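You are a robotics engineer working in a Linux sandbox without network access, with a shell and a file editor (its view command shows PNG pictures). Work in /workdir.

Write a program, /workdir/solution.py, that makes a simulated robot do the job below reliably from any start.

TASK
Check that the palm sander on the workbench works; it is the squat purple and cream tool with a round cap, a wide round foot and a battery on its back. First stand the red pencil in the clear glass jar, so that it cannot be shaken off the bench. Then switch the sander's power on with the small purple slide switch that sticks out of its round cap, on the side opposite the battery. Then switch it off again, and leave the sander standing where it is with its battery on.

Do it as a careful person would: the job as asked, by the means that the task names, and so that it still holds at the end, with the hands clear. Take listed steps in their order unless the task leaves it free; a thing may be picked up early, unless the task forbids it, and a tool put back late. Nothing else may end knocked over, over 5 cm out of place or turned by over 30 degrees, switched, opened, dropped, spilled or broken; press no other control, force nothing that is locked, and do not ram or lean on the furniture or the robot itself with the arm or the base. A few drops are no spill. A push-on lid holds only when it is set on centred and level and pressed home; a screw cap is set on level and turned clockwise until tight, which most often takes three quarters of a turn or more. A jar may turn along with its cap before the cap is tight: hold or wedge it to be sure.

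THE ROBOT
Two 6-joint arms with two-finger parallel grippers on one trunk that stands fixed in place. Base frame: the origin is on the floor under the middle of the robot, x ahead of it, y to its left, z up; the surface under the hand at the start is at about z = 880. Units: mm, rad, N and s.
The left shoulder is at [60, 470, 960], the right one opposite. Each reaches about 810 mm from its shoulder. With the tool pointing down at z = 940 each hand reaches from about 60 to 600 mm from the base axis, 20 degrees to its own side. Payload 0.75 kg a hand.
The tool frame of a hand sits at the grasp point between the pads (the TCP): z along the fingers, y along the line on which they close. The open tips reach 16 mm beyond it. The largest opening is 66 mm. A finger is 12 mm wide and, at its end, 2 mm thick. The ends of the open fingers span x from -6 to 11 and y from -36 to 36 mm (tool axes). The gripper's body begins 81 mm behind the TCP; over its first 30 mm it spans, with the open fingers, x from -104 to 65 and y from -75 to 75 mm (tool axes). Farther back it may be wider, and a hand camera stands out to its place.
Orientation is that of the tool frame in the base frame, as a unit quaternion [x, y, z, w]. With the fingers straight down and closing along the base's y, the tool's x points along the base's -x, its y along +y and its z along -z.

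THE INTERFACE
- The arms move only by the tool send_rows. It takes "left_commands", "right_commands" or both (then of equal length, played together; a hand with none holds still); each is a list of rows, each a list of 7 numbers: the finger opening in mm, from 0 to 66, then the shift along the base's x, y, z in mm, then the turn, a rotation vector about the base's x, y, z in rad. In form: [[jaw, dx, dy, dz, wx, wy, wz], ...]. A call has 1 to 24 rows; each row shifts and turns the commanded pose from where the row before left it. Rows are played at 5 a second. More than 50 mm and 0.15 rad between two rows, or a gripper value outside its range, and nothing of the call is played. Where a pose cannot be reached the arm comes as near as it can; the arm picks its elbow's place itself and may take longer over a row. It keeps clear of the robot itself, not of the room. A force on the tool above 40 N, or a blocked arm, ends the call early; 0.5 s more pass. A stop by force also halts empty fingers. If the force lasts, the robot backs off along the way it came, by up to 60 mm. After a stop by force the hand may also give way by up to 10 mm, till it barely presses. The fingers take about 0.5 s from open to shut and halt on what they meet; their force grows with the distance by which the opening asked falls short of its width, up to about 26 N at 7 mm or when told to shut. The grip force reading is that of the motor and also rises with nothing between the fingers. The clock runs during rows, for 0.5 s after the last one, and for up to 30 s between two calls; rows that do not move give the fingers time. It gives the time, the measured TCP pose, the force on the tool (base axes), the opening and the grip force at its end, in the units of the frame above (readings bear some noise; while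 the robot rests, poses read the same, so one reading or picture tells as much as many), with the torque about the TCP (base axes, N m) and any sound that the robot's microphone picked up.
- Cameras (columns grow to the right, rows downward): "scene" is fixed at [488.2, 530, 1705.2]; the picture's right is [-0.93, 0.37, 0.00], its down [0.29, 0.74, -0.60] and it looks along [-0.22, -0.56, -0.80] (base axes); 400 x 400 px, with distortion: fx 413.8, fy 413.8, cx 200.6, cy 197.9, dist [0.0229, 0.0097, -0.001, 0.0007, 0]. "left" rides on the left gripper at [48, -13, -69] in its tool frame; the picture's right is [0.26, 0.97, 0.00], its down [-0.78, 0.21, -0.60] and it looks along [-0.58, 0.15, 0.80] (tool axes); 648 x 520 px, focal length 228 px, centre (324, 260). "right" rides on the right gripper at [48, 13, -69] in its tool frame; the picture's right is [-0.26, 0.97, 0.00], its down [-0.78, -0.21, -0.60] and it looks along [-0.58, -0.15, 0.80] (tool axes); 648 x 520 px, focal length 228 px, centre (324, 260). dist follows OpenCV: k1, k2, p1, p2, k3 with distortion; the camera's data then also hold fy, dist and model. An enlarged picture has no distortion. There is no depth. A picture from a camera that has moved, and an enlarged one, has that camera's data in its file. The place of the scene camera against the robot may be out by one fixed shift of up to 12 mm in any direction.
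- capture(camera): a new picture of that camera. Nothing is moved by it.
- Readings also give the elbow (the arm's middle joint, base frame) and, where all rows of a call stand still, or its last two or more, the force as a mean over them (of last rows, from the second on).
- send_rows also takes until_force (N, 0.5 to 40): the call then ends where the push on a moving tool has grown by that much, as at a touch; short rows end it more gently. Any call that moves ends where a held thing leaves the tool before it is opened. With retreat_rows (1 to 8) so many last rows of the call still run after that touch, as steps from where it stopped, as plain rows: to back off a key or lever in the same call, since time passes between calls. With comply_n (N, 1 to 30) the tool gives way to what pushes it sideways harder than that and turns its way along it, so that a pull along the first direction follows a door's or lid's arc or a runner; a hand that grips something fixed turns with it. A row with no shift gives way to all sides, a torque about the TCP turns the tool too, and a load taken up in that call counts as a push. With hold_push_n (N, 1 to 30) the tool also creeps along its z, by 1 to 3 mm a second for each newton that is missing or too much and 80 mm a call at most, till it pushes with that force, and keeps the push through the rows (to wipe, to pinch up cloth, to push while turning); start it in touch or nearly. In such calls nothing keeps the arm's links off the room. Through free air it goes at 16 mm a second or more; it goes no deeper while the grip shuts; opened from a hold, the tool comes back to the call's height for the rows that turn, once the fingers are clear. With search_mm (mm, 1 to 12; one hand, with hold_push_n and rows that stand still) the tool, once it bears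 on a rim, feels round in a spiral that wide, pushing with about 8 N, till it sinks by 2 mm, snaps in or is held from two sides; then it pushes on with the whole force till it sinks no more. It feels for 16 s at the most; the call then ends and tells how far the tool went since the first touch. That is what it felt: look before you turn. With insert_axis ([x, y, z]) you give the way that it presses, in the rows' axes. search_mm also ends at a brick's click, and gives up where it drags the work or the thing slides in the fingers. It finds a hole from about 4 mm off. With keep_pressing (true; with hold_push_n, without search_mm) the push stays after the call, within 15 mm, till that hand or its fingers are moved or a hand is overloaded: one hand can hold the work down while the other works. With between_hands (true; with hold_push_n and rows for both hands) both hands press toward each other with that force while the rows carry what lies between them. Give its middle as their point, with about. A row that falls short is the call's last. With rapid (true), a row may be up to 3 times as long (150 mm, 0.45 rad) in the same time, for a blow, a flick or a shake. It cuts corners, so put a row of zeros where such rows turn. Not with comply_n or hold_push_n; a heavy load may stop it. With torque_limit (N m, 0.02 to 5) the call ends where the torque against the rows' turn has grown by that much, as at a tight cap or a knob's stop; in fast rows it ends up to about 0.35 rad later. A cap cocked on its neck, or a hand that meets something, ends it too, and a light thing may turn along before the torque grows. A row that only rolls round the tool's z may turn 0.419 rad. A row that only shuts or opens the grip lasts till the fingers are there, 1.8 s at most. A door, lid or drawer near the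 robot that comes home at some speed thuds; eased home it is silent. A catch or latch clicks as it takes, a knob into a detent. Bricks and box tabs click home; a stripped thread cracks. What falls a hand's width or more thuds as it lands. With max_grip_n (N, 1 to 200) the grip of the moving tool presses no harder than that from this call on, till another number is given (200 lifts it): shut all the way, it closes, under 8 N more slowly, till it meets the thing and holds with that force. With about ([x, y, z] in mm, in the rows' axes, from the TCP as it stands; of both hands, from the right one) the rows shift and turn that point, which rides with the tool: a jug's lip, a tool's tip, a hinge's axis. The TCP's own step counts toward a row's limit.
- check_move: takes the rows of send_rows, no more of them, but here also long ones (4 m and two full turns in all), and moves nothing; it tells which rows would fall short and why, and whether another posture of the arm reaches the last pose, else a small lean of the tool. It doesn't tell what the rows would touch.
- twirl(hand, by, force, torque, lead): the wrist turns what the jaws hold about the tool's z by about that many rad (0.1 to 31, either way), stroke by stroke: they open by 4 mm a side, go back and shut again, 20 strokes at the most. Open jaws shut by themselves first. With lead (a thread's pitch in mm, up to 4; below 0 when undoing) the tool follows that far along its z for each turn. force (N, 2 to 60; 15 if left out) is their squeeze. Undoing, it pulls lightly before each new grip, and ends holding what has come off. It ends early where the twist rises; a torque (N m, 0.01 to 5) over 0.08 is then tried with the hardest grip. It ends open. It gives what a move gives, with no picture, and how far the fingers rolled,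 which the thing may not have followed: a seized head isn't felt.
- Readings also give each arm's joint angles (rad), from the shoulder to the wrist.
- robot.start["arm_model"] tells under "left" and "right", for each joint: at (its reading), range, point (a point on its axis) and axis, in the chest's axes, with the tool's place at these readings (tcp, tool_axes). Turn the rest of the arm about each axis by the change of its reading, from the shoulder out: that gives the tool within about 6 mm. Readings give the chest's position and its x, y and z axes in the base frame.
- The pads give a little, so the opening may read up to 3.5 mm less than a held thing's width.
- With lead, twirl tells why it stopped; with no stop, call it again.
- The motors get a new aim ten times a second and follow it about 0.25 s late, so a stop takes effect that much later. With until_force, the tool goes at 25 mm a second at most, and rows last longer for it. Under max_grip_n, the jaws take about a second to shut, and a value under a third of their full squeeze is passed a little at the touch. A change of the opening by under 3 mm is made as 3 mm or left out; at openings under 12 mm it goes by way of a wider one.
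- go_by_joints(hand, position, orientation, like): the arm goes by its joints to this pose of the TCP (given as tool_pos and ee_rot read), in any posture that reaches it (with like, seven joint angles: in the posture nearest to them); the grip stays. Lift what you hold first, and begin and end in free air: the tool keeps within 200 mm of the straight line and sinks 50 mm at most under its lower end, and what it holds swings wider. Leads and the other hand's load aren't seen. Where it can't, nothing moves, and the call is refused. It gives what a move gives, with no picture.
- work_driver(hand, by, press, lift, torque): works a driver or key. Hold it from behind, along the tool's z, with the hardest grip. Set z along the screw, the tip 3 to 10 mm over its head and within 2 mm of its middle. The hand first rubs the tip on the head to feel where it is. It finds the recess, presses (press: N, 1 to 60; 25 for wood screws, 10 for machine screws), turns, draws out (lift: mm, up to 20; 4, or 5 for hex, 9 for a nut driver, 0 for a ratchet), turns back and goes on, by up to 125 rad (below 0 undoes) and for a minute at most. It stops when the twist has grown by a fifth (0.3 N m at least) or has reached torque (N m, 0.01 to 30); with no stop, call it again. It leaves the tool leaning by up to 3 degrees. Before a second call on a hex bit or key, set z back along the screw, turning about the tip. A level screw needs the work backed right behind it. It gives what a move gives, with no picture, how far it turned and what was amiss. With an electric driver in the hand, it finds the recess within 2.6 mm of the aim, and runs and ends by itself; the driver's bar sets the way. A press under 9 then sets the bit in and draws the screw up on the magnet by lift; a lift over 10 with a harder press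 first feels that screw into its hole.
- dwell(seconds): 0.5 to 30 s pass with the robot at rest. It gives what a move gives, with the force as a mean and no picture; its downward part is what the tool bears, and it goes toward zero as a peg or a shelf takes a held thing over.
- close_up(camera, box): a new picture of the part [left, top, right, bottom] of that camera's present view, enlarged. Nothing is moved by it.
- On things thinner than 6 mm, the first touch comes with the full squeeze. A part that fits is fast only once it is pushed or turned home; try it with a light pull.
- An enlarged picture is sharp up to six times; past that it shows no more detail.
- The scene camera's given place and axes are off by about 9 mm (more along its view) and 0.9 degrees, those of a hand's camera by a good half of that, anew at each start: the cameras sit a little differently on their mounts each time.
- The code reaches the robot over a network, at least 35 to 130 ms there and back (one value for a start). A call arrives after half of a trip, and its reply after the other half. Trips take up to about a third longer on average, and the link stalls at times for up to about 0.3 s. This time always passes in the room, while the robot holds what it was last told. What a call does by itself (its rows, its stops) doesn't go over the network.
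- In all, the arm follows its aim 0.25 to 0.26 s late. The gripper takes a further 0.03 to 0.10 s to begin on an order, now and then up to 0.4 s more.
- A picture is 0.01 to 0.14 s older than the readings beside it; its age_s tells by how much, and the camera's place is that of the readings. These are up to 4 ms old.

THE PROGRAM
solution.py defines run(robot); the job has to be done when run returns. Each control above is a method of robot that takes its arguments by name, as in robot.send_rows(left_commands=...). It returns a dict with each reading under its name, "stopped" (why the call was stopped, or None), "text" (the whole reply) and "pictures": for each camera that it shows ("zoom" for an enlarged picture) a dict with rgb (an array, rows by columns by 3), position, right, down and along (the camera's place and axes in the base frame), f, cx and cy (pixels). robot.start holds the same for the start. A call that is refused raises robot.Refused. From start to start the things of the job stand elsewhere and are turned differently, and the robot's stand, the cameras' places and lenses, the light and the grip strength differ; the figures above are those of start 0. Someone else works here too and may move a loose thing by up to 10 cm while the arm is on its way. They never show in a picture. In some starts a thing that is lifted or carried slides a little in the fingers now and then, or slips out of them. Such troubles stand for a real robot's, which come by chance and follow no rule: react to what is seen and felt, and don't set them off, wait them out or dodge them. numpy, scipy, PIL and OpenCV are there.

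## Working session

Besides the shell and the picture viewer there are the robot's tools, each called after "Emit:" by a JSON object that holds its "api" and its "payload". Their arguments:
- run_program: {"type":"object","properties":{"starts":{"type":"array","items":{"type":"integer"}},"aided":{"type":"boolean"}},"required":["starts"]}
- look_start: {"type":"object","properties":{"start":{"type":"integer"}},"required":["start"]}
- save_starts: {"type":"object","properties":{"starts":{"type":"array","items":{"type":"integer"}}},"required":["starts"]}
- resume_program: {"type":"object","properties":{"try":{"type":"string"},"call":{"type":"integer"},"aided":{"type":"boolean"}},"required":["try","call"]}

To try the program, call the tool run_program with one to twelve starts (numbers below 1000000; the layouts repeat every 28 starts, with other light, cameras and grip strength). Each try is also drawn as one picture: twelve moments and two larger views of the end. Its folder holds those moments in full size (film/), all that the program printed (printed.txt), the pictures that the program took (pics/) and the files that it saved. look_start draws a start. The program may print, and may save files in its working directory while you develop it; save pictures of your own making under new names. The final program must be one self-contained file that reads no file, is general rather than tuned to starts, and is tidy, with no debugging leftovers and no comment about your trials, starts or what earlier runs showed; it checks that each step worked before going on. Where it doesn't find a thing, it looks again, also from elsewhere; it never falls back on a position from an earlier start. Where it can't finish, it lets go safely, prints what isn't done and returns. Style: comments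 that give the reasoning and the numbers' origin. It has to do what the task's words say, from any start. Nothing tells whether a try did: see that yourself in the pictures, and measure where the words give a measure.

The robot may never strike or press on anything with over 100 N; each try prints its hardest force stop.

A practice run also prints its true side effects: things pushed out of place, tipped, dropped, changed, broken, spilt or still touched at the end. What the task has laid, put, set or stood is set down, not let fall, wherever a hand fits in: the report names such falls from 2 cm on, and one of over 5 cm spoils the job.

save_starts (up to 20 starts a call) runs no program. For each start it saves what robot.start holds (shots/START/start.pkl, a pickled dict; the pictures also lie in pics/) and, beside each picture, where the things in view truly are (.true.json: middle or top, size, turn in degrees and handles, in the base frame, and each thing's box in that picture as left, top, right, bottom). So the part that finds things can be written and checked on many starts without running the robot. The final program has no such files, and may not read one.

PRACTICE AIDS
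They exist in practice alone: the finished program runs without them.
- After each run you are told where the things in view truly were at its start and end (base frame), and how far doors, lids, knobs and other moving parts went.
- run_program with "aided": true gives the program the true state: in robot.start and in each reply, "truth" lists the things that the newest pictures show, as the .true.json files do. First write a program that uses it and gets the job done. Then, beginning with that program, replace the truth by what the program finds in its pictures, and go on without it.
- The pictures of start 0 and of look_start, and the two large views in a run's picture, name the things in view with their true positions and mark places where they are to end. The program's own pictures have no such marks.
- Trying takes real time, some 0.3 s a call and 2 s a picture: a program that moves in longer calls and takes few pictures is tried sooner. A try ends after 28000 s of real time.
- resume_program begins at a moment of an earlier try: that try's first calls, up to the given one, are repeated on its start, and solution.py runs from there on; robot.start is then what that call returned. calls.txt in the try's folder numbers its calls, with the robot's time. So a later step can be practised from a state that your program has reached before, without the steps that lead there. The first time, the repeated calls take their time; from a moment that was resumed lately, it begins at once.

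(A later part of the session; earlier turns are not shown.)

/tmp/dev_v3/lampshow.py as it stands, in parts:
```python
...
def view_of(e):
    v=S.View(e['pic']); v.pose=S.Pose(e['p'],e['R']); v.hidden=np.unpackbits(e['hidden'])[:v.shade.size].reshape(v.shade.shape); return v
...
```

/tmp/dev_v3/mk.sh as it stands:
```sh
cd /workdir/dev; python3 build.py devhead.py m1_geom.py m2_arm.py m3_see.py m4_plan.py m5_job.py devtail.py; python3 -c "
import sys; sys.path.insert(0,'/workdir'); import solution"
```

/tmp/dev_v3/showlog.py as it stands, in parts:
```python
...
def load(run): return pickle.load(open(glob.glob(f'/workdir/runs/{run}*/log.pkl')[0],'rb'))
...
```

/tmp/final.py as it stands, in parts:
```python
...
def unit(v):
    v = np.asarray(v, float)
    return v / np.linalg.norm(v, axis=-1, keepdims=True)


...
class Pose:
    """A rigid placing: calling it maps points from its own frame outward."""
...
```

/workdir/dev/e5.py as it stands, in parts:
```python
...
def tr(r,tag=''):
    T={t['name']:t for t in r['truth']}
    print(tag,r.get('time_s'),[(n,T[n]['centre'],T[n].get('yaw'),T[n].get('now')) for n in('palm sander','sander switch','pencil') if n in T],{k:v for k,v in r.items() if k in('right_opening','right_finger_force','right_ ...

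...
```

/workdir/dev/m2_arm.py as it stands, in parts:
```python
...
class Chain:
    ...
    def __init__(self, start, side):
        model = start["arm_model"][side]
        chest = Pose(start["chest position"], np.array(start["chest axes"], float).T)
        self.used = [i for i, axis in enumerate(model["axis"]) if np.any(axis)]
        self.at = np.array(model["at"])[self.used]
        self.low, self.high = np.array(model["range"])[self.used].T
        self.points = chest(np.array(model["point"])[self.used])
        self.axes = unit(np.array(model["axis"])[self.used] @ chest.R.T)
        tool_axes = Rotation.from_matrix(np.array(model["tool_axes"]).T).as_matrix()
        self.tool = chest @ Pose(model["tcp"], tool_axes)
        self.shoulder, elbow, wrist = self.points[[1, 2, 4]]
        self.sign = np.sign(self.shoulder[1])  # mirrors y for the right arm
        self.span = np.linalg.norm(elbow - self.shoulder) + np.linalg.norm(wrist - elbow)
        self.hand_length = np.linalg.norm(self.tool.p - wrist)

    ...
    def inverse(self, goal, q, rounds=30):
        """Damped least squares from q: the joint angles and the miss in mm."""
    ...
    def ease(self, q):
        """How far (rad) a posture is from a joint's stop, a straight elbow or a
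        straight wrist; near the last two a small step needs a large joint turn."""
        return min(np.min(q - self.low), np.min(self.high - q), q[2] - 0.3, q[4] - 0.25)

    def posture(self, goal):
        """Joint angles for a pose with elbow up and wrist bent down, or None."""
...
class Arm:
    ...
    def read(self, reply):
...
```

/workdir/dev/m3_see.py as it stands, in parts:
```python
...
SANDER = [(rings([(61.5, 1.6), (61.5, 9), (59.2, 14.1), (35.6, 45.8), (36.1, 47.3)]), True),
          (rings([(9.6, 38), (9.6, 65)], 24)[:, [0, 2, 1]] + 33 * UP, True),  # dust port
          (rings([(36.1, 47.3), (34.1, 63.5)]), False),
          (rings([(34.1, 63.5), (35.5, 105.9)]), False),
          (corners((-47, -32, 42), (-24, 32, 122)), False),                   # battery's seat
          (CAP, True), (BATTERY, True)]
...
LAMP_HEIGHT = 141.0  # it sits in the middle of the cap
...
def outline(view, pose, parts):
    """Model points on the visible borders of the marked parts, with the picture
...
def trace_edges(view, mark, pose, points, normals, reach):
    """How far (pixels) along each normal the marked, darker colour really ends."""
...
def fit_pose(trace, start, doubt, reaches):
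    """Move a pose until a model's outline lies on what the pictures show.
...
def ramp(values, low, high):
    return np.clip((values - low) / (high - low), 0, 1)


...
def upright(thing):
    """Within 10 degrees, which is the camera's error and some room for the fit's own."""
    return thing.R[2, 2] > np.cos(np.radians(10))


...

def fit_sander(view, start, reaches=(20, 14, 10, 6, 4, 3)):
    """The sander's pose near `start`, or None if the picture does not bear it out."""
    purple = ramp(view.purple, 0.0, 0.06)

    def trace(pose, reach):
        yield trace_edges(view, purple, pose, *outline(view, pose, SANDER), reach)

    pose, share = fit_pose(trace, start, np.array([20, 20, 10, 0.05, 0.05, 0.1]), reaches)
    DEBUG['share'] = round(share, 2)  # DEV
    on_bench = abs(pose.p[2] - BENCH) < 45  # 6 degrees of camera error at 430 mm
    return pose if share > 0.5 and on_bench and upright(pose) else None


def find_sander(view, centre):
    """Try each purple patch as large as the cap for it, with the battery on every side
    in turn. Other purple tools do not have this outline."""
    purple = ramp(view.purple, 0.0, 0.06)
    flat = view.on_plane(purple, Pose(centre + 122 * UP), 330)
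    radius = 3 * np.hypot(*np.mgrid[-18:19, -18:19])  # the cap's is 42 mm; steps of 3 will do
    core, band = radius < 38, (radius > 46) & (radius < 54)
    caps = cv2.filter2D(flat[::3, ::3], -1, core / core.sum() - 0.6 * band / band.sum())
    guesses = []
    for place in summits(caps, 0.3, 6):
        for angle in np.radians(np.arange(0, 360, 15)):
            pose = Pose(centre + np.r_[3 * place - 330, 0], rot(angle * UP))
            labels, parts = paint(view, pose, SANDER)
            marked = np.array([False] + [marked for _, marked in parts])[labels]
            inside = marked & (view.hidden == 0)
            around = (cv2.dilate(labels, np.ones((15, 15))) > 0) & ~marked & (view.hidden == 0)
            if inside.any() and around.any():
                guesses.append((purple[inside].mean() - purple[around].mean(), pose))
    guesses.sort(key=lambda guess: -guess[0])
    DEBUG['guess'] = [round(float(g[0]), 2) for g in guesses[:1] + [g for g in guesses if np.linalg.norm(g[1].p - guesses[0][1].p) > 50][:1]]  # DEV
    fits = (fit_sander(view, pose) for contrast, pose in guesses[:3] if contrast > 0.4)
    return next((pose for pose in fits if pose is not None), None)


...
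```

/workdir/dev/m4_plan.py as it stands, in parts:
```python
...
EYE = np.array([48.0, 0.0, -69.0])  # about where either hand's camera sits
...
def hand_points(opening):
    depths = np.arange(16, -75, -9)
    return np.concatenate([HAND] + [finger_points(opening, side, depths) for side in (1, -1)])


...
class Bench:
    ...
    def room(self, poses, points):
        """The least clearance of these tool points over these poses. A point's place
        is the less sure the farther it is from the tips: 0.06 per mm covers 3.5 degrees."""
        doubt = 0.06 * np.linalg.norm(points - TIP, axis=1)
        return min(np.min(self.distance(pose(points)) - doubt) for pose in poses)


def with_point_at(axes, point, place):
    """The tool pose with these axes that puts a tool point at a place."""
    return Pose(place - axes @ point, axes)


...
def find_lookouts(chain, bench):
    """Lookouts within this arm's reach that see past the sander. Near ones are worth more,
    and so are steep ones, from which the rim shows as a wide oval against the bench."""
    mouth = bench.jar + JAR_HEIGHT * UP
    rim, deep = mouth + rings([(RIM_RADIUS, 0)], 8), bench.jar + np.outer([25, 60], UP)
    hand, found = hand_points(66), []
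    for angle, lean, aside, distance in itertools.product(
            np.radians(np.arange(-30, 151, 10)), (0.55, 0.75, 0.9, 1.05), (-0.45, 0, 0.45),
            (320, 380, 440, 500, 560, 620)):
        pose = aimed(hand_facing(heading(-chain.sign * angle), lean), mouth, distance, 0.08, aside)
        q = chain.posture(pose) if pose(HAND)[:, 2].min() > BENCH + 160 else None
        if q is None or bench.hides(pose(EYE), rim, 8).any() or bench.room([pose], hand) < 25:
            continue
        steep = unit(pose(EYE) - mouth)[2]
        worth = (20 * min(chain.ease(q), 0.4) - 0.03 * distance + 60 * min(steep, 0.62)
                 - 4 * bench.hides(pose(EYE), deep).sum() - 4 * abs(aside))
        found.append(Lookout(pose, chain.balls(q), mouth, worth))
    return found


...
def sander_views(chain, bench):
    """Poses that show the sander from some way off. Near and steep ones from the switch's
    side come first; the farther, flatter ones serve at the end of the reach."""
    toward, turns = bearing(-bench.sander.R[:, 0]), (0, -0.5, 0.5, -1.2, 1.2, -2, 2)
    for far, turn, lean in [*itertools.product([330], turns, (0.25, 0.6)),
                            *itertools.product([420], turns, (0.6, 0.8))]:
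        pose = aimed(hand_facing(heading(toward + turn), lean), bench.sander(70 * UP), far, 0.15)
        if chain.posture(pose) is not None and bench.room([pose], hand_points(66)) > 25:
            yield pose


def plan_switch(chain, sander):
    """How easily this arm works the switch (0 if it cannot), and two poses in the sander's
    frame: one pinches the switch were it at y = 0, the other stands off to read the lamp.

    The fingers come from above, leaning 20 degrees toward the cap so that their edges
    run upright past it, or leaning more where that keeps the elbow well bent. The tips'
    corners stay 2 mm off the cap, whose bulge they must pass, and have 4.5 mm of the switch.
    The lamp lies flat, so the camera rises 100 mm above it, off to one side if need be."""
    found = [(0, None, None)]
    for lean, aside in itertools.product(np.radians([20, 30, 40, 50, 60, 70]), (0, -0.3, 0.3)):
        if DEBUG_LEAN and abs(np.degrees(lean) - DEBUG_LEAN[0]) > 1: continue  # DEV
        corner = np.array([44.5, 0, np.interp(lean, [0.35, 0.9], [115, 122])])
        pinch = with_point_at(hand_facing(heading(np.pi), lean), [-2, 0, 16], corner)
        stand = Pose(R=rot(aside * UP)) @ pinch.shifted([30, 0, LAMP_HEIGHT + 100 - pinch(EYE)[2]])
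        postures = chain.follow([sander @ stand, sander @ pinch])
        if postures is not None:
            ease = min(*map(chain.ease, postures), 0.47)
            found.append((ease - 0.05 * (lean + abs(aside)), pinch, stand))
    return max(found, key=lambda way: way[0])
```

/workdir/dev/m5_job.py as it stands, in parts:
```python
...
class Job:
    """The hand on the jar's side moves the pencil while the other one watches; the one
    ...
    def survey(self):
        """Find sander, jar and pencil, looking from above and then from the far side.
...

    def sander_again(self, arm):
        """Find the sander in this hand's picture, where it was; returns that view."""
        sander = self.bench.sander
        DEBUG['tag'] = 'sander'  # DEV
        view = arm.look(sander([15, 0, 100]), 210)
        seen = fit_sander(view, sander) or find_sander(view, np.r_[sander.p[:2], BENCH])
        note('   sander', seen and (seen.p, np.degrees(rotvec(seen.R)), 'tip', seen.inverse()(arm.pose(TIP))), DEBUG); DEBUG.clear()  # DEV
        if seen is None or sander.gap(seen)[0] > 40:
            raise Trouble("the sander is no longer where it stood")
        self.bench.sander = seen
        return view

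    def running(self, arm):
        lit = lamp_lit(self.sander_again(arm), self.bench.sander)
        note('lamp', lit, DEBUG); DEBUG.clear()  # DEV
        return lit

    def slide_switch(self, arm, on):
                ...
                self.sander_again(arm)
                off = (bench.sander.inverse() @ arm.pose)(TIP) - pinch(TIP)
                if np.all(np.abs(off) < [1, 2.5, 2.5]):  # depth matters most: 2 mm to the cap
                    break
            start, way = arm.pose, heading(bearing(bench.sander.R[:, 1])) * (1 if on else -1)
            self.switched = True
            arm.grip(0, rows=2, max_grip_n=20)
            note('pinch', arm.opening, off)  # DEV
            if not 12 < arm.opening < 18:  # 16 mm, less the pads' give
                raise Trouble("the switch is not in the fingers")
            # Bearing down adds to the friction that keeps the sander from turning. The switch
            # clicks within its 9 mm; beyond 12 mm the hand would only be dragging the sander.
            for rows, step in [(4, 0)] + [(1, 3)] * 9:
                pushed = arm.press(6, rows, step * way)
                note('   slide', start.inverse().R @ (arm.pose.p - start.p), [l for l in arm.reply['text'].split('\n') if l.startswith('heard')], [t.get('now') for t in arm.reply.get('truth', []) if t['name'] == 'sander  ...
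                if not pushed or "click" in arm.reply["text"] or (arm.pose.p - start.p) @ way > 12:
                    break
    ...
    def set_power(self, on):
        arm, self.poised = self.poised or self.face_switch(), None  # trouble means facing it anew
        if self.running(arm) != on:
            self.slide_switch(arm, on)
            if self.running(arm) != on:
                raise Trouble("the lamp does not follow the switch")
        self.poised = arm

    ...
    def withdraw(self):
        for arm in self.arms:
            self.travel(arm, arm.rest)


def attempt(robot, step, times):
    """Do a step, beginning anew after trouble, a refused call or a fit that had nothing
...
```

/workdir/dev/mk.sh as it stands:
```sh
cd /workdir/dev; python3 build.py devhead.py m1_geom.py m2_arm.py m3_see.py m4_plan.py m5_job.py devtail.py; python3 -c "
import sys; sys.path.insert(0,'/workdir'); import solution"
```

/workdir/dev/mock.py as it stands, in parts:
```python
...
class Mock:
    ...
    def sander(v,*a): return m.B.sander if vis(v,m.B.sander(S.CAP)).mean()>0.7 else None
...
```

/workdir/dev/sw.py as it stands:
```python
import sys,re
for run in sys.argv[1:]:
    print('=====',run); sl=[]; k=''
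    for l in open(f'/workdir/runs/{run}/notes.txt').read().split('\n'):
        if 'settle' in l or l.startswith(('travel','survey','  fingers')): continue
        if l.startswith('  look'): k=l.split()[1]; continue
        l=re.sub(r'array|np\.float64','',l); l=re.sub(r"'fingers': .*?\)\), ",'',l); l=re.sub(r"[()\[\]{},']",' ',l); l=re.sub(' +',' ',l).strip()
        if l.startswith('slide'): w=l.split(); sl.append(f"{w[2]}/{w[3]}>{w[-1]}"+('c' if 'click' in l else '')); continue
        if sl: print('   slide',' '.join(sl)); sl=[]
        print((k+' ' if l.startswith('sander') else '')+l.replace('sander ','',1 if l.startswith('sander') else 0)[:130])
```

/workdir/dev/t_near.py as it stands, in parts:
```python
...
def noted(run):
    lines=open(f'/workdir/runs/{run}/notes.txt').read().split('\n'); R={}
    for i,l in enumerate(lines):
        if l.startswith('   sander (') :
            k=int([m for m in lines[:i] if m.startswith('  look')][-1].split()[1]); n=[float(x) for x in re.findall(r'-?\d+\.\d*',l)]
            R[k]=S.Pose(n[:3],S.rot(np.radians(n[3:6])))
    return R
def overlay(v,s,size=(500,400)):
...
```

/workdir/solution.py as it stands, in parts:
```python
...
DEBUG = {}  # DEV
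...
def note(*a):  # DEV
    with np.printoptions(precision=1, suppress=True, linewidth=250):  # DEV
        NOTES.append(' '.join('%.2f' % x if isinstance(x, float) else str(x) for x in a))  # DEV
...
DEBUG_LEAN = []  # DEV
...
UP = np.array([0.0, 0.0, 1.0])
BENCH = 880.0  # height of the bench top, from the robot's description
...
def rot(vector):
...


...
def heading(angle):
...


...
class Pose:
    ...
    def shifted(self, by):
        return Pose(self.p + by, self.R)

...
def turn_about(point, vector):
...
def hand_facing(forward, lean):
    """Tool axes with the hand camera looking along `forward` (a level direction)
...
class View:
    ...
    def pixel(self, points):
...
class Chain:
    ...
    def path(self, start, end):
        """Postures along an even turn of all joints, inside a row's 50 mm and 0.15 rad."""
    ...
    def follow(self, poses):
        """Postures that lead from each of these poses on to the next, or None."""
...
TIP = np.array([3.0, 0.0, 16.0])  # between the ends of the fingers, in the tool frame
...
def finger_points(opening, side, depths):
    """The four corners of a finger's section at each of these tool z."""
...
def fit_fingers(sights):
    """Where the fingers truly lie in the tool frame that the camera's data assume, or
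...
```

```bash
cd /workdir/dev; python3 - <<'EOF'
def edit(f,*pairs):
    s=open(f).read()
    for a,b in pairs:
        assert s.count(a)==1,a
        s=s.replace(a,b)
    open(f,'w').write(s)
edit('m2_arm.py',
("""        self.span = np.linalg.norm(elbow - self.shoulder) + np.linalg.norm(wrist - elbow)
""","""        upper, fore = elbow - self.shoulder, wrist - elbow
        self.span = np.linalg.norm(upper) + np.linalg.norm(fore)
        # The elbow stays 0.1 rad short of straight; once past that, a solver finds no way back.
        self.low[2] = self.at[2] - np.arccos(unit(upper) @ unit(fore)) + 0.1
"""),
("np.min(self.high - q), q[2] - 0.3, q[4] - 0.25)","np.min(self.high - q), q[4] - 0.25)"))
edit('m4_plan.py',
("""        if chain.posture(pose) is not None and bench.room([pose], hand_points(66)) > 25:
""","""        q = chain.posture(pose)
        if q is not None and chain.ease(q) > 0.2 and bench.room([pose], hand_points(66)) > 25:
"""))
EOF
sh mk.sh; cat > t_lock.py <<'EOF'
from t_near import *
def fit(v,s,doubt,reaches):
    pm=S.ramp(v.purple,0,.06)
    def trace(pose,reach): yield S.trace_edges(v,pm,pose,*S.outline(v,pose,S.SANDER),reach)
    return S.fit_pose(trace,s,np.array(doubt),reaches)
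for run in sys.argv[1:]:
    L=pickle.load(open(f'/workdir/runs/{run}/log.pkl','rb')); R=noted(run); prev=None; print(run)
    for k in sorted(R):
        if L[k]['tag']!='sander': continue
        r=L[k]['reply']; tool=S.Pose(r['right_tool_pos'],S.Rotation.from_quat(r['right_ee_rot']).as_matrix()); v=view_of(L[k])
        tip=R[k].inverse()(tool(S.TIP))
        if tip[2]>150: prev=None; continue
        f,sf=fit(v,R[k-1] if k-1 in R else R[k],[20,20,10,.05,.05,.1],(20,14,10,6,4,3))
        if prev is None: prev=f; print('  lean',round(np.degrees(np.arccos(-tool.R[2,2]))),end=': '); continue
        l,sl=fit(v,prev,[5,5,5,2e-4,2e-4,2e-4],(10,6,4,3)); prev=l
        a,b=f.inverse()(tool(S.TIP)),l.inverse()(tool(S.TIP))
        print('%d[%.1f %.1f %.1f|%.2f %.2f]'%(k,*(b-a),sf,sl),end=' ')
        if k+1 not in R or R[k+1].inverse()(L[k+1]['reply']['right_tool_pos'])[2]>170: print()
EOF
OMP_NUM_THREADS=1 python3 t_lock.py 025_start151 025_start128 016_start133 016_start130 015_start119
```

```text
025_start151
  lean 70: 11[0.4 0.3 -0.1|0.58 0.57] 12[0.3 0.2 -0.1|0.55 0.55] 
  lean 69: 16[0.2 0.2 -0.0|0.58 0.57] 17[0.3 -0.1 -0.1|0.55 0.55] 
  lean 59: 26[-0.0 -0.1 -0.0|0.77 0.76] 27[-0.8 0.1 0.0|0.65 0.62] 28[-0.6 0.1 0.0|0.69 0.70] 
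  lean 60: 32[-0.1 -0.2 0.0|0.77 0.75] 33[-0.1 -0.6 0.0|0.71 0.69] 34[-0.8 -0.0 0.0|0.69 0.68] 
  lean 50: 39[0.2 -0.3 0.0|0.74 0.74] 40[-3.6 -1.8 -0.3|0.64 0.70] 41[-5.5 -2.2 -0.7|0.63 0.74] 42[0.4 -0.2 0.1|0.74 0.75] 43[-3.1 3.4 -0.2|0.63 0.72] 
  lean 50: 47[0.3 -1.7 0.0|0.76 0.75] 48[0.4 -1.7 0.0|0.75 0.72] 49[0.2 -0.8 0.0|0.74 0.72] 50[-0.1 -1.8 -0.0|0.73 0.69] 
  lean 50: 54[0.2 0.7 0.0|0.76 0.75] 55[-0.1 0.5 -0.0|0.74 0.74] 
025_start128
  lean 59: 9[0.2 -0.6 -0.0|0.75 0.74] 10[-0.9 0.2 0.1|0.79 0.74] 
  lean 60: 14[0.2 -0.7 -0.0|0.79 0.79] 15[-0.7 -0.1 0.0|0.77 0.74] 
  lean 50: 20[-0.1 -0.3 -0.0|0.74 0.72] 21[-4.8 -3.6 -0.3|0.57 0.67] 22[-6.0 -1.9 -1.0|0.63 0.71] 
  lean 50: 27[0.0 -0.4 -0.0|0.76 0.76] 28[-4.8 -2.8 -0.3|0.55 0.67] 29[-5.9 -2.2 -0.9|0.60 0.74] 30[-5.8 -2.1 -1.0|0.62 0.73] 
  lean 50: 35[0.1 -0.3 0.0|0.75 0.75] 36[0.0 -0.6 -0.0|0.70 0.71] 
  lean 49: 40[0.3 -0.9 0.0|0.75 0.72] 41[0.0 -0.9 0.0|0.75 0.75] 
016_start133
  lean 43: 78[-0.1 -0.0 0.0|0.81 0.80] 79[-0.1 -1.5 0.0|0.86 0.84] 
  lean 43: 83[0.0 -0.2 -0.0|0.81 0.80] 84[0.1 -1.5 -0.0|0.83 0.82] 85[0.1 -1.2 -0.0|0.85 0.81] 
016_start130
  lean 19: 23[0.0 0.2 0.0|0.79 0.78] 24[0.0 0.3 0.0|0.75 0.74] 
  lean 19: 28[-0.0 0.3 0.1|0.78 0.80] 29[-0.0 0.2 -0.0|0.80 0.79] 30[-0.0 0.2 -0.0|0.77 0.77] 
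015_start119
  lean 16: 40[-0.1 0.1 0.1|0.79 0.79] 41[-0.0 0.0 0.0|0.79 0.77] 
  lean 16: 45[0.0 0.3 -0.0|0.81 0.81] 46[-0.0 0.3 0.0|0.80 0.79] 47[-0.0 0.2 0.0|0.79 0.79] 
```

```bash
cd /workdir/dev; cat > ed.py <<'EOF'
def edit(f,*pairs):
    s=open(f).read()
    for a,b in pairs:
        assert s.count(a)==1,a
        s=s.replace(a,b)
    open(f,'w').write(s)
def between(f,a,b,new):
    s=open(f).read(); i=s.index(a); j=s.index(b,i) if b else len(s)
    open(f,'w').write(s[:i]+new+s[j:])
EOF
python3 - <<'EOF'
from ed import *
between('m3_see.py','def fit_sander(','def find_sander(','''def fit_sander(view, start, close=False):
    """The sander's pose near `start`, or None if the picture does not bear it out.
    `close` to it the fingers hide too much to tell its attitude, so that is kept."""
    purple = ramp(view.purple, 0.0, 0.06)

    def trace(pose, reach):
        yield trace_edges(view, purple, pose, *outline(view, pose, SANDER), reach)

    doubt = np.array([5, 5, 5, 2e-4, 2e-4, 2e-4] if close else [20, 20, 10, 0.05, 0.05, 0.1])
    pose, share = fit_pose(trace, start, doubt, (10, 6, 4, 3) if close else (20, 14, 10, 6, 4, 3))
    DEBUG['share'] = round(share, 2)  # DEV
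    on_bench = abs(pose.p[2] - BENCH) < 45  # 6 degrees of camera error at 430 mm
    return pose if share > 0.5 and on_bench and upright(pose) else None


''')
edit('m5_job.py',("def sander_again(self, arm):","def sander_again(self, arm, close=False):"),
("seen = fit_sander(view, sander) or find_sander(view, np.r_[sander.p[:2], BENCH])","seen = fit_sander(view, sander, close) or find_sander(view, np.r_[sander.p[:2], BENCH])"),
("                self.sander_again(arm)\n                off","                self.sander_again(arm, close=by[2] < 20)\n                off"),
("if not 12 < arm.opening < 18:  # 16 mm, less the pads' give","if not 12 < arm.opening < 21:  # 16 mm, less the pads' give; more if taken aslant"))
between('m4_plan.py','def plan_switch(',None,'''def plan_switch(chain, sander):
    """How easily this arm works the switch (0 if it cannot), and two poses in the sander's
    frame: one pinches the switch were it at y = 0, the other stands off to read the lamp.

    The fingers come from above, leaning 20 degrees toward the cap so that their edges
    run upright past it, or leaning more where that keeps the elbow well bent. The tips'
    corners stay 2 mm off the cap, whose bulge they must pass, and have 4.5 mm of the switch.
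    The lamp lies flat, so the camera rises 100 mm above it, off to one side if need be."""
    found = [(0, None, None)]
    for lean, roll, aside in itertools.product(np.radians([20, 30, 40, 50, 60]), (0, 0.15, 0.3, 0.45), (0, -0.3, 0.3)):
        if DEBUG_LEAN and abs(np.degrees(lean) - DEBUG_LEAN[0]) + 100 * abs(roll - DEBUG_LEAN[1]) > 1: continue  # DEV
        corner = np.array([44.5, 0, np.interp(lean, [0.35, 0.9], [115, 122])])
        pinch = with_point_at(hand_facing(heading(np.pi), lean), [-2, 0, 16], corner)
        pinch = turn_about(121 * UP, [roll, 0, 0]) @ pinch
        stand = Pose(R=rot(aside * UP)) @ pinch.shifted([30, 0, LAMP_HEIGHT + 100 - pinch(EYE)[2]])
        postures = chain.follow([sander @ stand, sander @ pinch])
        if postures is not None:
            ease = min(*map(chain.ease, postures), 0.47)
            found.append((ease - 0.05 * (lean + abs(aside)), pinch, stand))
    return max(found, key=lambda way: way[0])
''')
EOF
sh mk.sh; cat >> ../solution.py <<'EOF'
def _run(robot):
    job = Job(robot); job.survey()
    for lean in ((30, 0.3), (40, 0.15), (50, 0), (40, 0.3), (30, 0.45)):
        DEBUG_LEAN[:] = lean; job.poised = None; note('LEAN', lean)
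        for on in (True, False): attempt(robot, lambda: job.set_power(on), 3)
    job.withdraw()
EOF
```

```text
(no output)
```

Emit:
{"api": "run_program", "payload": {"starts": [151,123,128], "aided": true}}

```text
start 151: the program ran to its end; ended at 533 s after 503 calls; force stops 0; side effects: none; picture: runs/027_start151/film.png
truly, at the start (base frame, mm): pencil middle [437.0, 103.0, 884.0], turned 99.0 degrees; glass brush jar middle [513.0, 271.0, 934.0], turned -40.0 degrees; sander switch middle [545.0, -75.0, 1002.0], slid to 0.0 (shut 0.0, open 9.0); four amp hour battery middle [550.0, 45.0, 972.0], turned -90.0 degrees; palm sander middle [552.0, -30.0, 951.0], turned -90.0 degrees; medium sanding disc middle [550.0, -30.0, 881.0], turned -90.0 degrees
truly, at the end (base frame, mm): pencil middle [437.0, 103.0, 884.0], turned 99.0 degrees; glass brush jar middle [513.0, 271.0, 934.0], turned -40.0 degrees; sander switch middle [566.0, -75.0, 1002.0], slid to 0.0 (shut 0.0, open 9.0)
truly, parts that move: sander switch slides from 0 (shut) to 9 (open) mm: 0 at the start, 0 to 9 on the way, 0 at the end; purple driver bit turns from 0 (shut) to 360 (open) degrees: -0 at the start, -0 to -0 on the way, -0 at the end; purple driver trigger slides from 0 (shut) to 8 (open) mm: -0 at the start, -0 to -0 on the way, -0 at the end; right workbench drawer slides from 0 (shut) to 380 (open) mm: 0 at the start, 0 to 0 on the way, 0 at the end; middle workbench drawer slides from 0 (shut) to 380 (open) mm: 0 at the start, 0 to 0 on the way, 0 at the end; fourth cleat screw slides from 0 (shut) to 8 (open) mm: 8 at the start, 8 to 8 on the way, 8 at the end; purple driver direction switch slides from -4 (shut) to 4 (open) mm: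 -4 at the start, -4 to -4 on the way, -4 at the end; third cleat screw slides from 0 (shut) to 8 (open) mm: 8 at the start, 8 to 8 on the way, 8 at the end
Setback: the switch is not in the fingers.
Setback: the lamp does not follow the switch.
Setback: the lamp does not follow the switch.
Setback: the switch is not in the fingers.
Setback: the switch is not in the fingers.
Setback: the switch is not in the fingers.
Setback: the switch is not in the fingers.
Setback: the lamp does not follow the switch.
Setback: the lamp does not follow the switch.
Setback: the lamp does not follow the switch.
Setback: the switch is not in the fingers.
Setback: the switch is not in the fingers.
Setback: the switch is not in the fingers.
Setback: the switch is not in the fingers.
['STOPPED 62.90 [ 542.8  -87.6 1010.9] stopped in row 2 (right hand): th', 'TROUBLE the switch is not in the fingers', 'STOPPED 119.00 [ 550.1  -87.2 1002.6] stopped in row 1 (right hand): t', 'TROUBLE the lamp does not follow the switch', 'STOPPED 153.20 [552.7 -86.8 996.8] stopped in row 1 (right hand): the ', 'TROUBLE the lamp does not follow the switch', 'TROUBLE the switch is not in the fingers', 'TROUBLE the switch is not in the fingers']

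start 123: the program ran to its end; ended at 341 s after 333 calls; force stops 0; side effects: none; picture: runs/027_start123/film.png
truly, at the start (base frame, mm): pencil middle [437.0, 103.0, 884.0], turned 99.0 degrees; glass brush jar middle [513.0, 271.0, 934.0], turned -40.0 degrees; sander switch middle [545.0, -75.0, 1002.0], slid to 0.0 (shut 0.0, open 9.0); four amp hour battery middle [550.0, 45.0, 972.0], turned -90.0 degrees; palm sander middle [552.0, -30.0, 951.0], turned -90.0 degrees; medium sanding disc middle [550.0, -30.0, 881.0], turned -90.0 degrees
truly, at the end (base frame, mm): pencil middle [437.0, 103.0, 884.0], turned 99.0 degrees; glass brush jar middle [513.0, 271.0, 934.0], turned -40.0 degrees; sander switch middle [553.0, -77.0, 1002.0], slid to 0.0 (shut 0.0, open 9.0)
truly, parts that move: sander switch slides from 0 (shut) to 9 (open) mm: 0 at the start, 0 to 9 on the way, 0 at the end; purple driver bit turns from 0 (shut) to 360 (open) degrees: -0 at the start, -0 to -0 on the way, -0 at the end; purple driver trigger slides from 0 (shut) to 8 (open) mm: -0 at the start, -0 to -0 on the way, -0 at the end; right workbench drawer slides from 0 (shut) to 380 (open) mm: 0 at the start, 0 to 0 on the way, 0 at the end; middle workbench drawer slides from 0 (shut) to 380 (open) mm: 0 at the start, 0 to 0 on the way, 0 at the end; purple driver direction switch slides from -4 (shut) to 4 (open) mm: -4 at the start, -4 to -4 on the way, -4 at the end; fourth cleat screw slides from 0 (shut) to 8 (open) mm: 8 at the start, 8 to 8 on the way, 8 at the end; third cleat screw slides from 0 (shut) to 8 (open) mm: 8 at the start, 8 to 8 on the way, 8 at the end
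[]

start 128: the program ran to its end; ended at 304 s after 281 calls; force stops 0; side effects: none; picture: runs/027_start128/film.png
truly, at the start (base frame, mm): pencil middle [361.0, 186.0, 884.0], turned 79.0 degrees; glass brush jar middle [457.0, 117.0, 934.0], turned 21.0 degrees; sander switch middle [496.0, -125.0, 1002.0], slid to 0.0 (shut 0.0, open 9.0); four amp hour battery middle [500.0, -5.0, 972.0], turned -90.0 degrees; palm sander middle [502.0, -80.0, 951.0], turned -90.0 degrees; medium sanding disc middle [500.0, -80.0, 881.0], turned -90.0 degrees
truly, at the end (base frame, mm): pencil middle [361.0, 186.0, 884.0], turned 79.0 degrees; glass brush jar middle [457.0, 117.0, 934.0], turned 21.0 degrees; sander switch middle [502.0, -125.0, 1002.0], slid to 0.0 (shut 0.0, open 9.0)
truly, parts that move: sander switch slides from 0 (shut) to 9 (open) mm: 0 at the start, 0 to 9 on the way, 0 at the end; purple driver bit turns from 0 (shut) to 360 (open) degrees: -0 at the start, -0 to -0 on the way, -0 at the end; purple driver trigger slides from 0 (shut) to 8 (open) mm: -0 at the start, -0 to -0 on the way, -0 at the end; right workbench drawer slides from 0 (shut) to 380 (open) mm: 0 at the start, 0 to 0 on the way, 0 at the end; middle workbench drawer slides from 0 (shut) to 380 (open) mm: 0 at the start, 0 to 0 on the way, 0 at the end; fourth cleat screw slides from 0 (shut) to 8 (open) mm: 8 at the start, 8 to 8 on the way, 8 at the end; purple driver direction switch slides from -4 (shut) to 4 (open) mm: -4 at the start, -4 to -4 on the way, -4 at the end; third cleat screw slides from 0 (shut) to 8 (open) mm: 8 at the start, 8 to 8 on the way, 8 at the end
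[]
```

```bash
cd /workdir/dev; python3 sw.py 027_start151 | grep -E "LEAN|pinch|slide|TROUBLE|STOP" | cut -c1-120; grep -h "  fingers" ../runs/027_start*/notes.txt ../runs/025_start151/notes.txt| sed 's/array//g'; cat > t_cal.py <<'EOF'
import sys, pickle, re, numpy as np, cv2
sys.path.insert(0,'/workdir')
import solution as S
from solution import Pose,TIP
from lampshow import view_of
def tool_of(e): r=e['reply']; a=e['side']; return Pose(r[a+'_tool_pos'],S.Rotation.from_quat(r[a+'_ee_rot']).as_matrix())
def sights_of(L,side):
    out=[]
    for e in [e for e in L if e['tag']=='calib' and e['side']==side][-2:]:
        v=view_of(e); v.pose=tool_of(e).inverse()@v.pose; v.hidden[:]=0; out.append((v,e['reply'][side+'_opening']))
    return out
if __name__=='__main__':
  ims=[]
  for run in sys.argv[1:]:
    L=pickle.load(open(f'/workdir/runs/{run}/log.pkl','rb')); si=sights_of(L,'right'); f=S.fit_fingers(si); print(run,S.DEBUG['fingers'],[o for _,o in si])
    for v,o in si:
        im=(255*(v.rgb/255.)**0.6).astype(np.uint8)
        parts=[(S.finger_points(o,side,[16,-20])-TIP,True) for side in(1,-1)]; pose=f@Pose(TIP)
        pts,n=S.outline(v,pose,parts); pts=pts[pts[:,2]>-26]
        for p in v.pixel(pose(pts)): cv2.circle(im,tuple(p.round().astype(int)),1,(0,255,0),-1)
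        ims.append(cv2.resize(im,(648,520)))
  cv2.imwrite('/workdir/pics/m.png',np.vstack([np.hstack(ims[k:k+2]) for k in range(0,len(ims),2)])[...,::-1])
EOF
python3 t_cal.py 027_start151 027_start123
```

```text
LEAN 30 0.3
STOPPED 62.90 542.8 -87.6 1010.9 stopped in row 2 right hand : the held thing left the tool; the comma
pinch 0.00 -0.3 -1. 1.7
TROUBLE the switch is not in the fingers
pinch 17.50 0.1 0. 0.1
   slide -3.7/0.1>3.3 -3.6/-0.>3.3 -5.7/0.8>5.8 -8.7/1.5>9.0c
pinch 16.70 0.2 0.5 -1.2
   slide -0./1.4>9.0
STOPPED 119.00 550.1 -87.2 1002.6 stopped in row 1 right hand : the held thing left the tool; the comma
   slide 2.1/3.1>8.9
TROUBLE the lamp does not follow the switch
pinch 16.70 0.2 0.3 -1.
   slide -0.2/1.6>9.0
STOPPED 153.20 552.7 -86.8 996.8 stopped in row 1 right hand : the held thing left the tool; the comma
   slide 5./8.2>9.0
TROUBLE the lamp does not follow the switch
pinch 0.00 0.4 -0.1 -0.8
TROUBLE the switch is not in the fingers
LEAN 40 0.15
pinch 0.00 0.4 0.6 -0.7
TROUBLE the switch is not in the fingers
pinch 0.00 0.8 0.4 0.7
TROUBLE the switch is not in the fingers
STOPPED 270.50 556.9 -89.6 1011.4 stopped in row 1 right hand : the held thing left the tool; the comma
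pinch 0.00 0.3 0.3 1.4
TROUBLE the switch is not in the fingers
LEAN 50 0
pinch 15.20 -0.3 -1.2 -0.9
   slide -3.2/1.5>8.7c
TROUBLE the lamp does not follow the switch
pinch 15.20 0.5 -0.8 -0.2
   slide -3./1.>8.8c
TROUBLE the lamp does not follow the switch
pinch 15.20 -0.1 -0.5 -0.2
   slide -3./0.8>8.8c
TROUBLE the lamp does not follow the switch
LEAN 40 0.3
pinch 0.00 0.4 -0.4 1.
TROUBLE the switch is not in the fingers
pinch 0.00 0.3 0.7 0.7
TROUBLE the switch is not in the fingers
pinch 0.00 -0.4 0.2 -0.6
TROUBLE the switch is not in the fingers
LEAN 30 0.45
pinch 0.00 -0.5 0.4 2.3
TROUBLE the switch is not in the fingers
pinch 19.00 -0.4 -0.4 -1.5
   slide -1.2/-1.7>8.9 0.3/-2.5>7.3 4./-3.7>3.1 6.8/-4.9>0.1c
  fingers (0.95, ([-1. ,  0.4,  7.9]), ([-0.5,  0.2, -0.9]))
  fingers (1.0, ([-3. ,  0.8,  4.9]), ([-0.4, -0. , -0.6]))
  fingers (1.0, ([ 0.2, -5.6, -0.9]), ([0.5, 0.2, 0. ]))
  fingers (1.0, ([ 0.5, -5.5, -1. ]), ([0.7, 0.2, 0.2]))
027_start151 (1.0, array([ 0.18390744, -5.5968321 , -0.88783845]), array([0.47621903, 0.18874514, 0.00171891])) [50.2, 25.1]
027_start123 (0.95, array([-1.0001334 ,  0.4240278 ,  7.88383862]), array([-0.48121277,  0.22590144, -0.88698842])) [50.0, 25.2]
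```

View /workdir/pics/m.png

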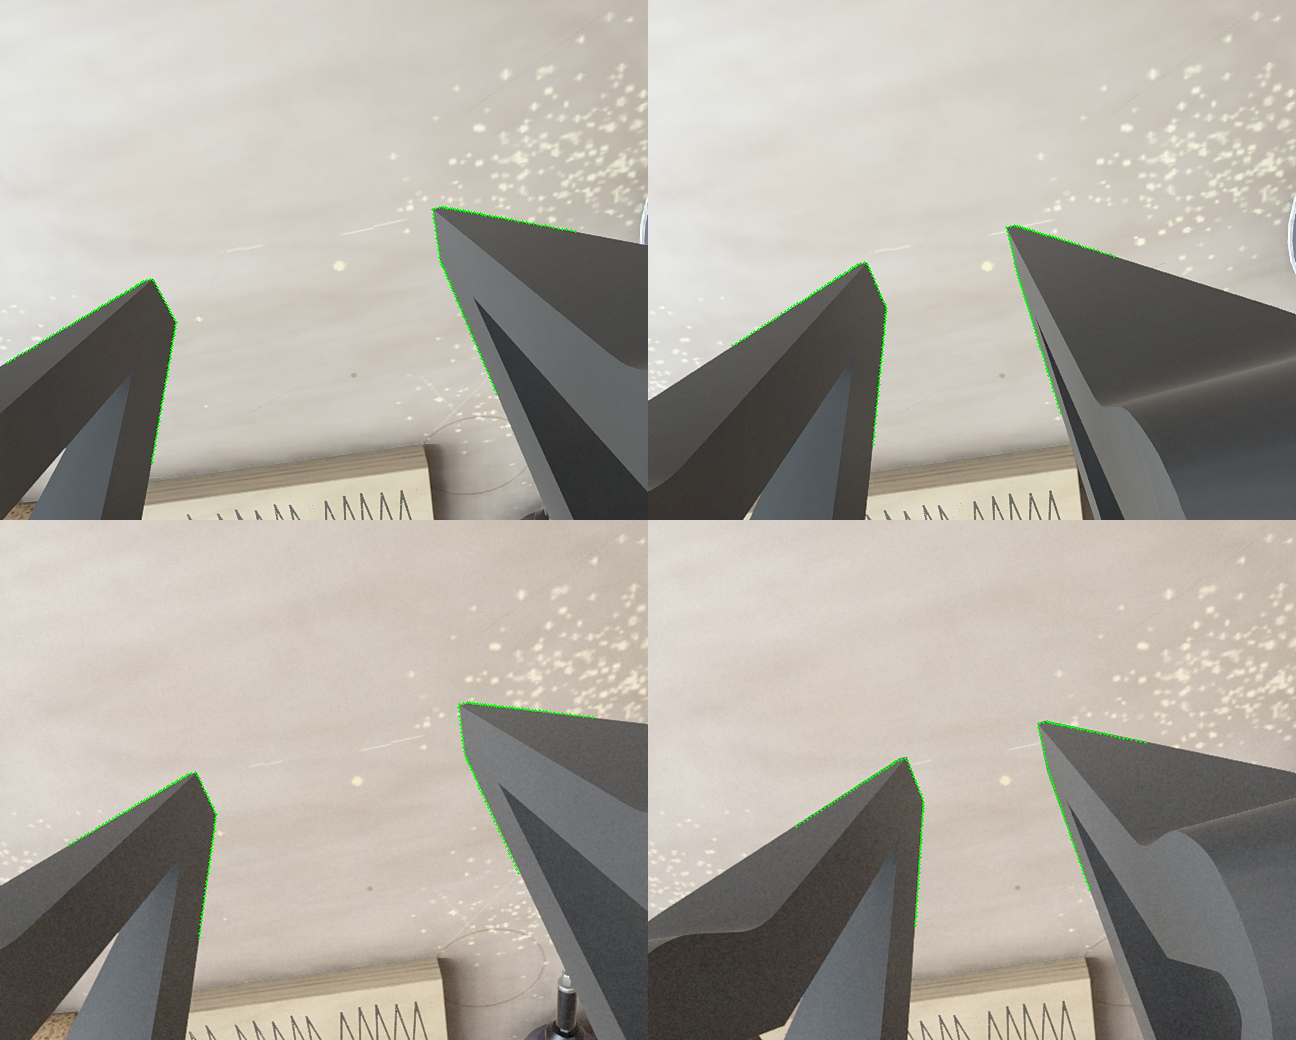

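```bash
cd /workdir/dev; cat > t_pin.py <<'EOF'
from t_near import *
from t_cal import tool_of
def pinches(run):
    lines=open(f'/workdir/runs/{run}/notes.txt').read().split('\n')
    return [(int([m for m in lines[:i] if m.startswith('  look')][-1].split()[1]),l) for i,l in enumerate(lines) if l.startswith('pinch')]
if __name__=='__main__':
  ims=[]
  for a in sys.argv[1:]:
    run,ns=a.split(':'); L=pickle.load(open(f'/workdir/runs/{run}/log.pkl','rb')); R=noted(run); P=pinches(run)
    for n in map(int,ns.split(',')):
        k,l=P[n]; v=view_of(L[k]); s=R[k]; t=tool_of(L[k]); im=overlay(v,s,(648,520)); im=(255*(im/255.)**0.75).astype(np.uint8)
        o=L[k]['reply']['right_opening']
        for side in(1,-1):
            f=S.finger_points(o,side,np.array([16.,-20])); px=v.pixel(t(f))
            for i in range(0,8,2): cv2.line(im,tuple(px[i].round().astype(int)),tuple(px[i+1].round().astype(int)),(255,255,0),1)
        for y in (-4.4,4.6):
            c=v.pixel(s(np.array([[49,y-8,114],[49,y+8,114],[49,y+8,128],[49,y-8,128]])))
            cv2.polylines(im,[c.round().astype(np.int32)],True,(0,255,255) if y<0 else (255,128,255),1)
        cv2.putText(im,f'{run[-3:]} {k} {l}',(3,14),0,0.5,(255,255,0),1); ims.append(im)
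  while len(ims)%2: ims.append(ims[0]*0)
  cv2.imwrite('/workdir/pics/m.png',np.vstack([np.hstack(ims[k:k+2]) for k in range(0,len(ims),2)])[...,::-1])
EOF
python3 t_pin.py 027_start151:0,5 027_start123:0,3; python3 sw.py 027_start123 027_start128 | grep -E "LEAN|pinch|slide" | cut -c1-100 | paste - - | cut -c1-170
```

```text
LEAN 30 0.3	pinch 17.70 0.7 -0.4 -0.6
   slide -0.9/0.5>0.3 -0.9/0.4>0.4 -1.4/0.3>0.5 -4.9/1.3>4.2 -8.8/2.9>8.9c	pinch 17.70 0.3 0.5 0.3
   slide 0./0.1>9.0 0.9/-0.4>8.6 3.8/-1.3>5.3 7.9/-2.3>0.9c	LEAN 40 0.15
pinch 16.00 0.1 0.5 -1.2	   slide -0.6/1.1>0.4 -0.4/0.9>0.4 -1.7/1.3>1.2 -5.5/1.5>5.4 -9.3/2.3>9.0c
pinch 16.30 -0.3 -0.5 -0.3	   slide 0.2/-0.2>8.9 1.1/-0.4>8.5 4.6/-0.5>4.9 8.8/-1.2>0.2c
LEAN 50 0	pinch 15.00 -0.6 -0. 1.7
   slide -0.3/-0.5>0.1 -0.4/-0.6>0.1 -1.6/-0.6>0.4 -4.1/-0.7>1.4 -7.5/-0.4>5.1 -11.5/-0.6>9.0c	pinch 15.00 -0.7 -0.2 -0.7
   slide -1.8/-0.6>8.8 -0.2/-0.7>7.7 3.2/-0.6>4.6 6.7/-0.6>0.3c	LEAN 40 0.3
pinch 17.00 0.7 -0.2 -1.1	   slide -1.6/2.5>2.0 -1.7/2.6>2.2 -4.9/3.3>5.6 -8.1/4.2>9.0c
pinch 17.70 -0.1 1.4 0.3	   slide -1.1/1.>9.0 -0.8/0.8>9.0 0.7/0.5>7.9 3.6/-0.4>4.6 7.5/-1.2>0.3c
LEAN 30 0.45	pinch 19.00 0. 0.4 -0.4
   slide -1./0.9>0.3 -1./0.7>0.3 -1.2/0.8>0.2 -3.2/1.7>0.3 -5./2.5>0.5 -8.6/4.2>4.5 -11.8/5.8>8.7c	pinch 19.00 0.4 0.1 -0.6
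   slide -1.2/1.4>9.0 -0.7/1.1>9.0 0.2/0.9>8.5 3.5/-0.3>4.7 7.2/-2.1>0.2c	LEAN 30 0.3
pinch 17.70 0.4 -0.5 -0.3	   slide -1./1.7>2.0 -1./1.6>2.0 -2.5/2.>3.8 -6.7/3.1>8.1c
pinch 17.40 0.5 -0.6 0.7	   slide 0.9/3.4>9.0 1.3/3.3>9.0 2./3.3>8.7 4.7/2.4>5.9 9.7/1.1>0.4c
LEAN 40 0.15	pinch 16.10 -0.1 -0.8 -0.6
   slide -1./2.4>1.4 -1./2.3>1.4 -2.9/2.7>3.5 -7.8/3.3>8.5c	pinch 15.80 0.4 -0.2 -0.5
   slide 0.3/1.8>9.0 0.5/1.7>9.0 2./1.3>8.1 4.3/1.1>5.6 8.3/0.8>1.2 10.3/0.6>-0.0c	LEAN 50 0
pinch 15.20 -0.3 0.5 1.	   slide -1.2/0.5>0.7 -1.7/0.3>1.3 -5.7/0.5>5.6 -9.6/0.8>9.0c
pinch 15.20 -0.1 0.3 0.9	   slide -1.7/1.1>9.0 -1.8/1.3>9.0 -1.1/1.1>8.8 0.6/1.2>7.5 4.2/1.3>3.7 7.7/1.1>0.0c
LEAN 40 0.3	pinch 17.10 0.4 0.2 0.3
   slide -0.5/2.6>2.6 -1.1/2.8>3.2 -4.2/3.5>6.8 -6.8/4.4>9.0c	pinch 17.70 -0.1 -0.2 0.8
   slide -0.4/1.1>9.0 -0.2/1.>9.0 0.4/0.5>8.6 3.5/-0.>5.6 7.9/-1.3>0.6c	LEAN 30 0.45
pinch 19.50 -0.2 0. 0.9	   slide -1./1.6>2.2 -1./1.6>2.3 -3.1/2.6>4.5 -6.5/4.6>8.9c
pinch 18.90 -0.6 0.8 0.	   slide -0.5/0.2>9.0 0./0.1>8.9 1.3/-0.3>7.6 3.5/-1.3>5.3 7.2/-2.6>0.9c
```

```bash
cd /workdir/dev; ls; wc -l m*.py; cat mk.sh; cat final.py
```

```text
a0.txt
a1.py
a1.txt
a2.py
a3.py
a4.py
base.py
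build.py
c0.txt
c1.txt
devhead.py
devtail.py
e1.py
e2.py
e3.py
e4.py
e5.py
e6.py
e_common.py
ed.py
edit1.py
final.py
final_1.py
final_2.py
fit_batt.py
fit_finger.py
fit_sander.py
inhand.py
kin.py
lampshow.py
lay.py
m0_doc.py
m1_geom.py
m2_arm.py
m3_see.py
m4_plan.py
m5_job.py
mk.sh
mk4.py
mock.py
mont.py
old
sander_fit.pkl
show.py
showlog.py
sw.py
t151.py
t151b.py
t_11.py
t_bat.py
t_bat2.py
t_bat3.py
t_bat4.py
t_bat5.py
t_cal.py
t_col.py
t_col2.py
t_edge.py
t_edge2.py
t_h.py
t_h2.py
t_ik.py
t_jar0.py
t_lamp.py
t_lock.py
t_mask.py
t_near.py
t_pick.py
t_pick2.py
t_pin.py
t_plan.py
t_plan2.py
t_reach.py
t_reach2.py
t_see.py
t_streak.py
t_streak2.py
t_streak3.py
t_streak4.py
t_streak5.py
t_surv.py
t_turn.py
unused.py
v1
vis0.py
x1.py
    9 m0_doc.py
  160 m1_geom.py
  246 m2_arm.py
  360 m3_see.py
  364 m4_plan.py
  513 m5_job.py
    5 mk4.py
  150 mock.py
   13 mont.py
 1820 total
cd /workdir/dev; python3 build.py devhead.py m1_geom.py m2_arm.py m3_see.py m4_plan.py m5_job.py devtail.py; python3 -c "
import sys; sys.path.insert(0,'/workdir'); import solution"
import re,sys
src=''.join(open('/workdir/dev/'+f).read() for f in 'm0_doc.py m1_geom.py m2_arm.py m3_see.py m4_plan.py m5_job.py'.split())
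out=''.join(l for l in src.splitlines(True) if not l.rstrip().endswith('# DEV'))
open(sys.argv[1],'w').write(out)
```

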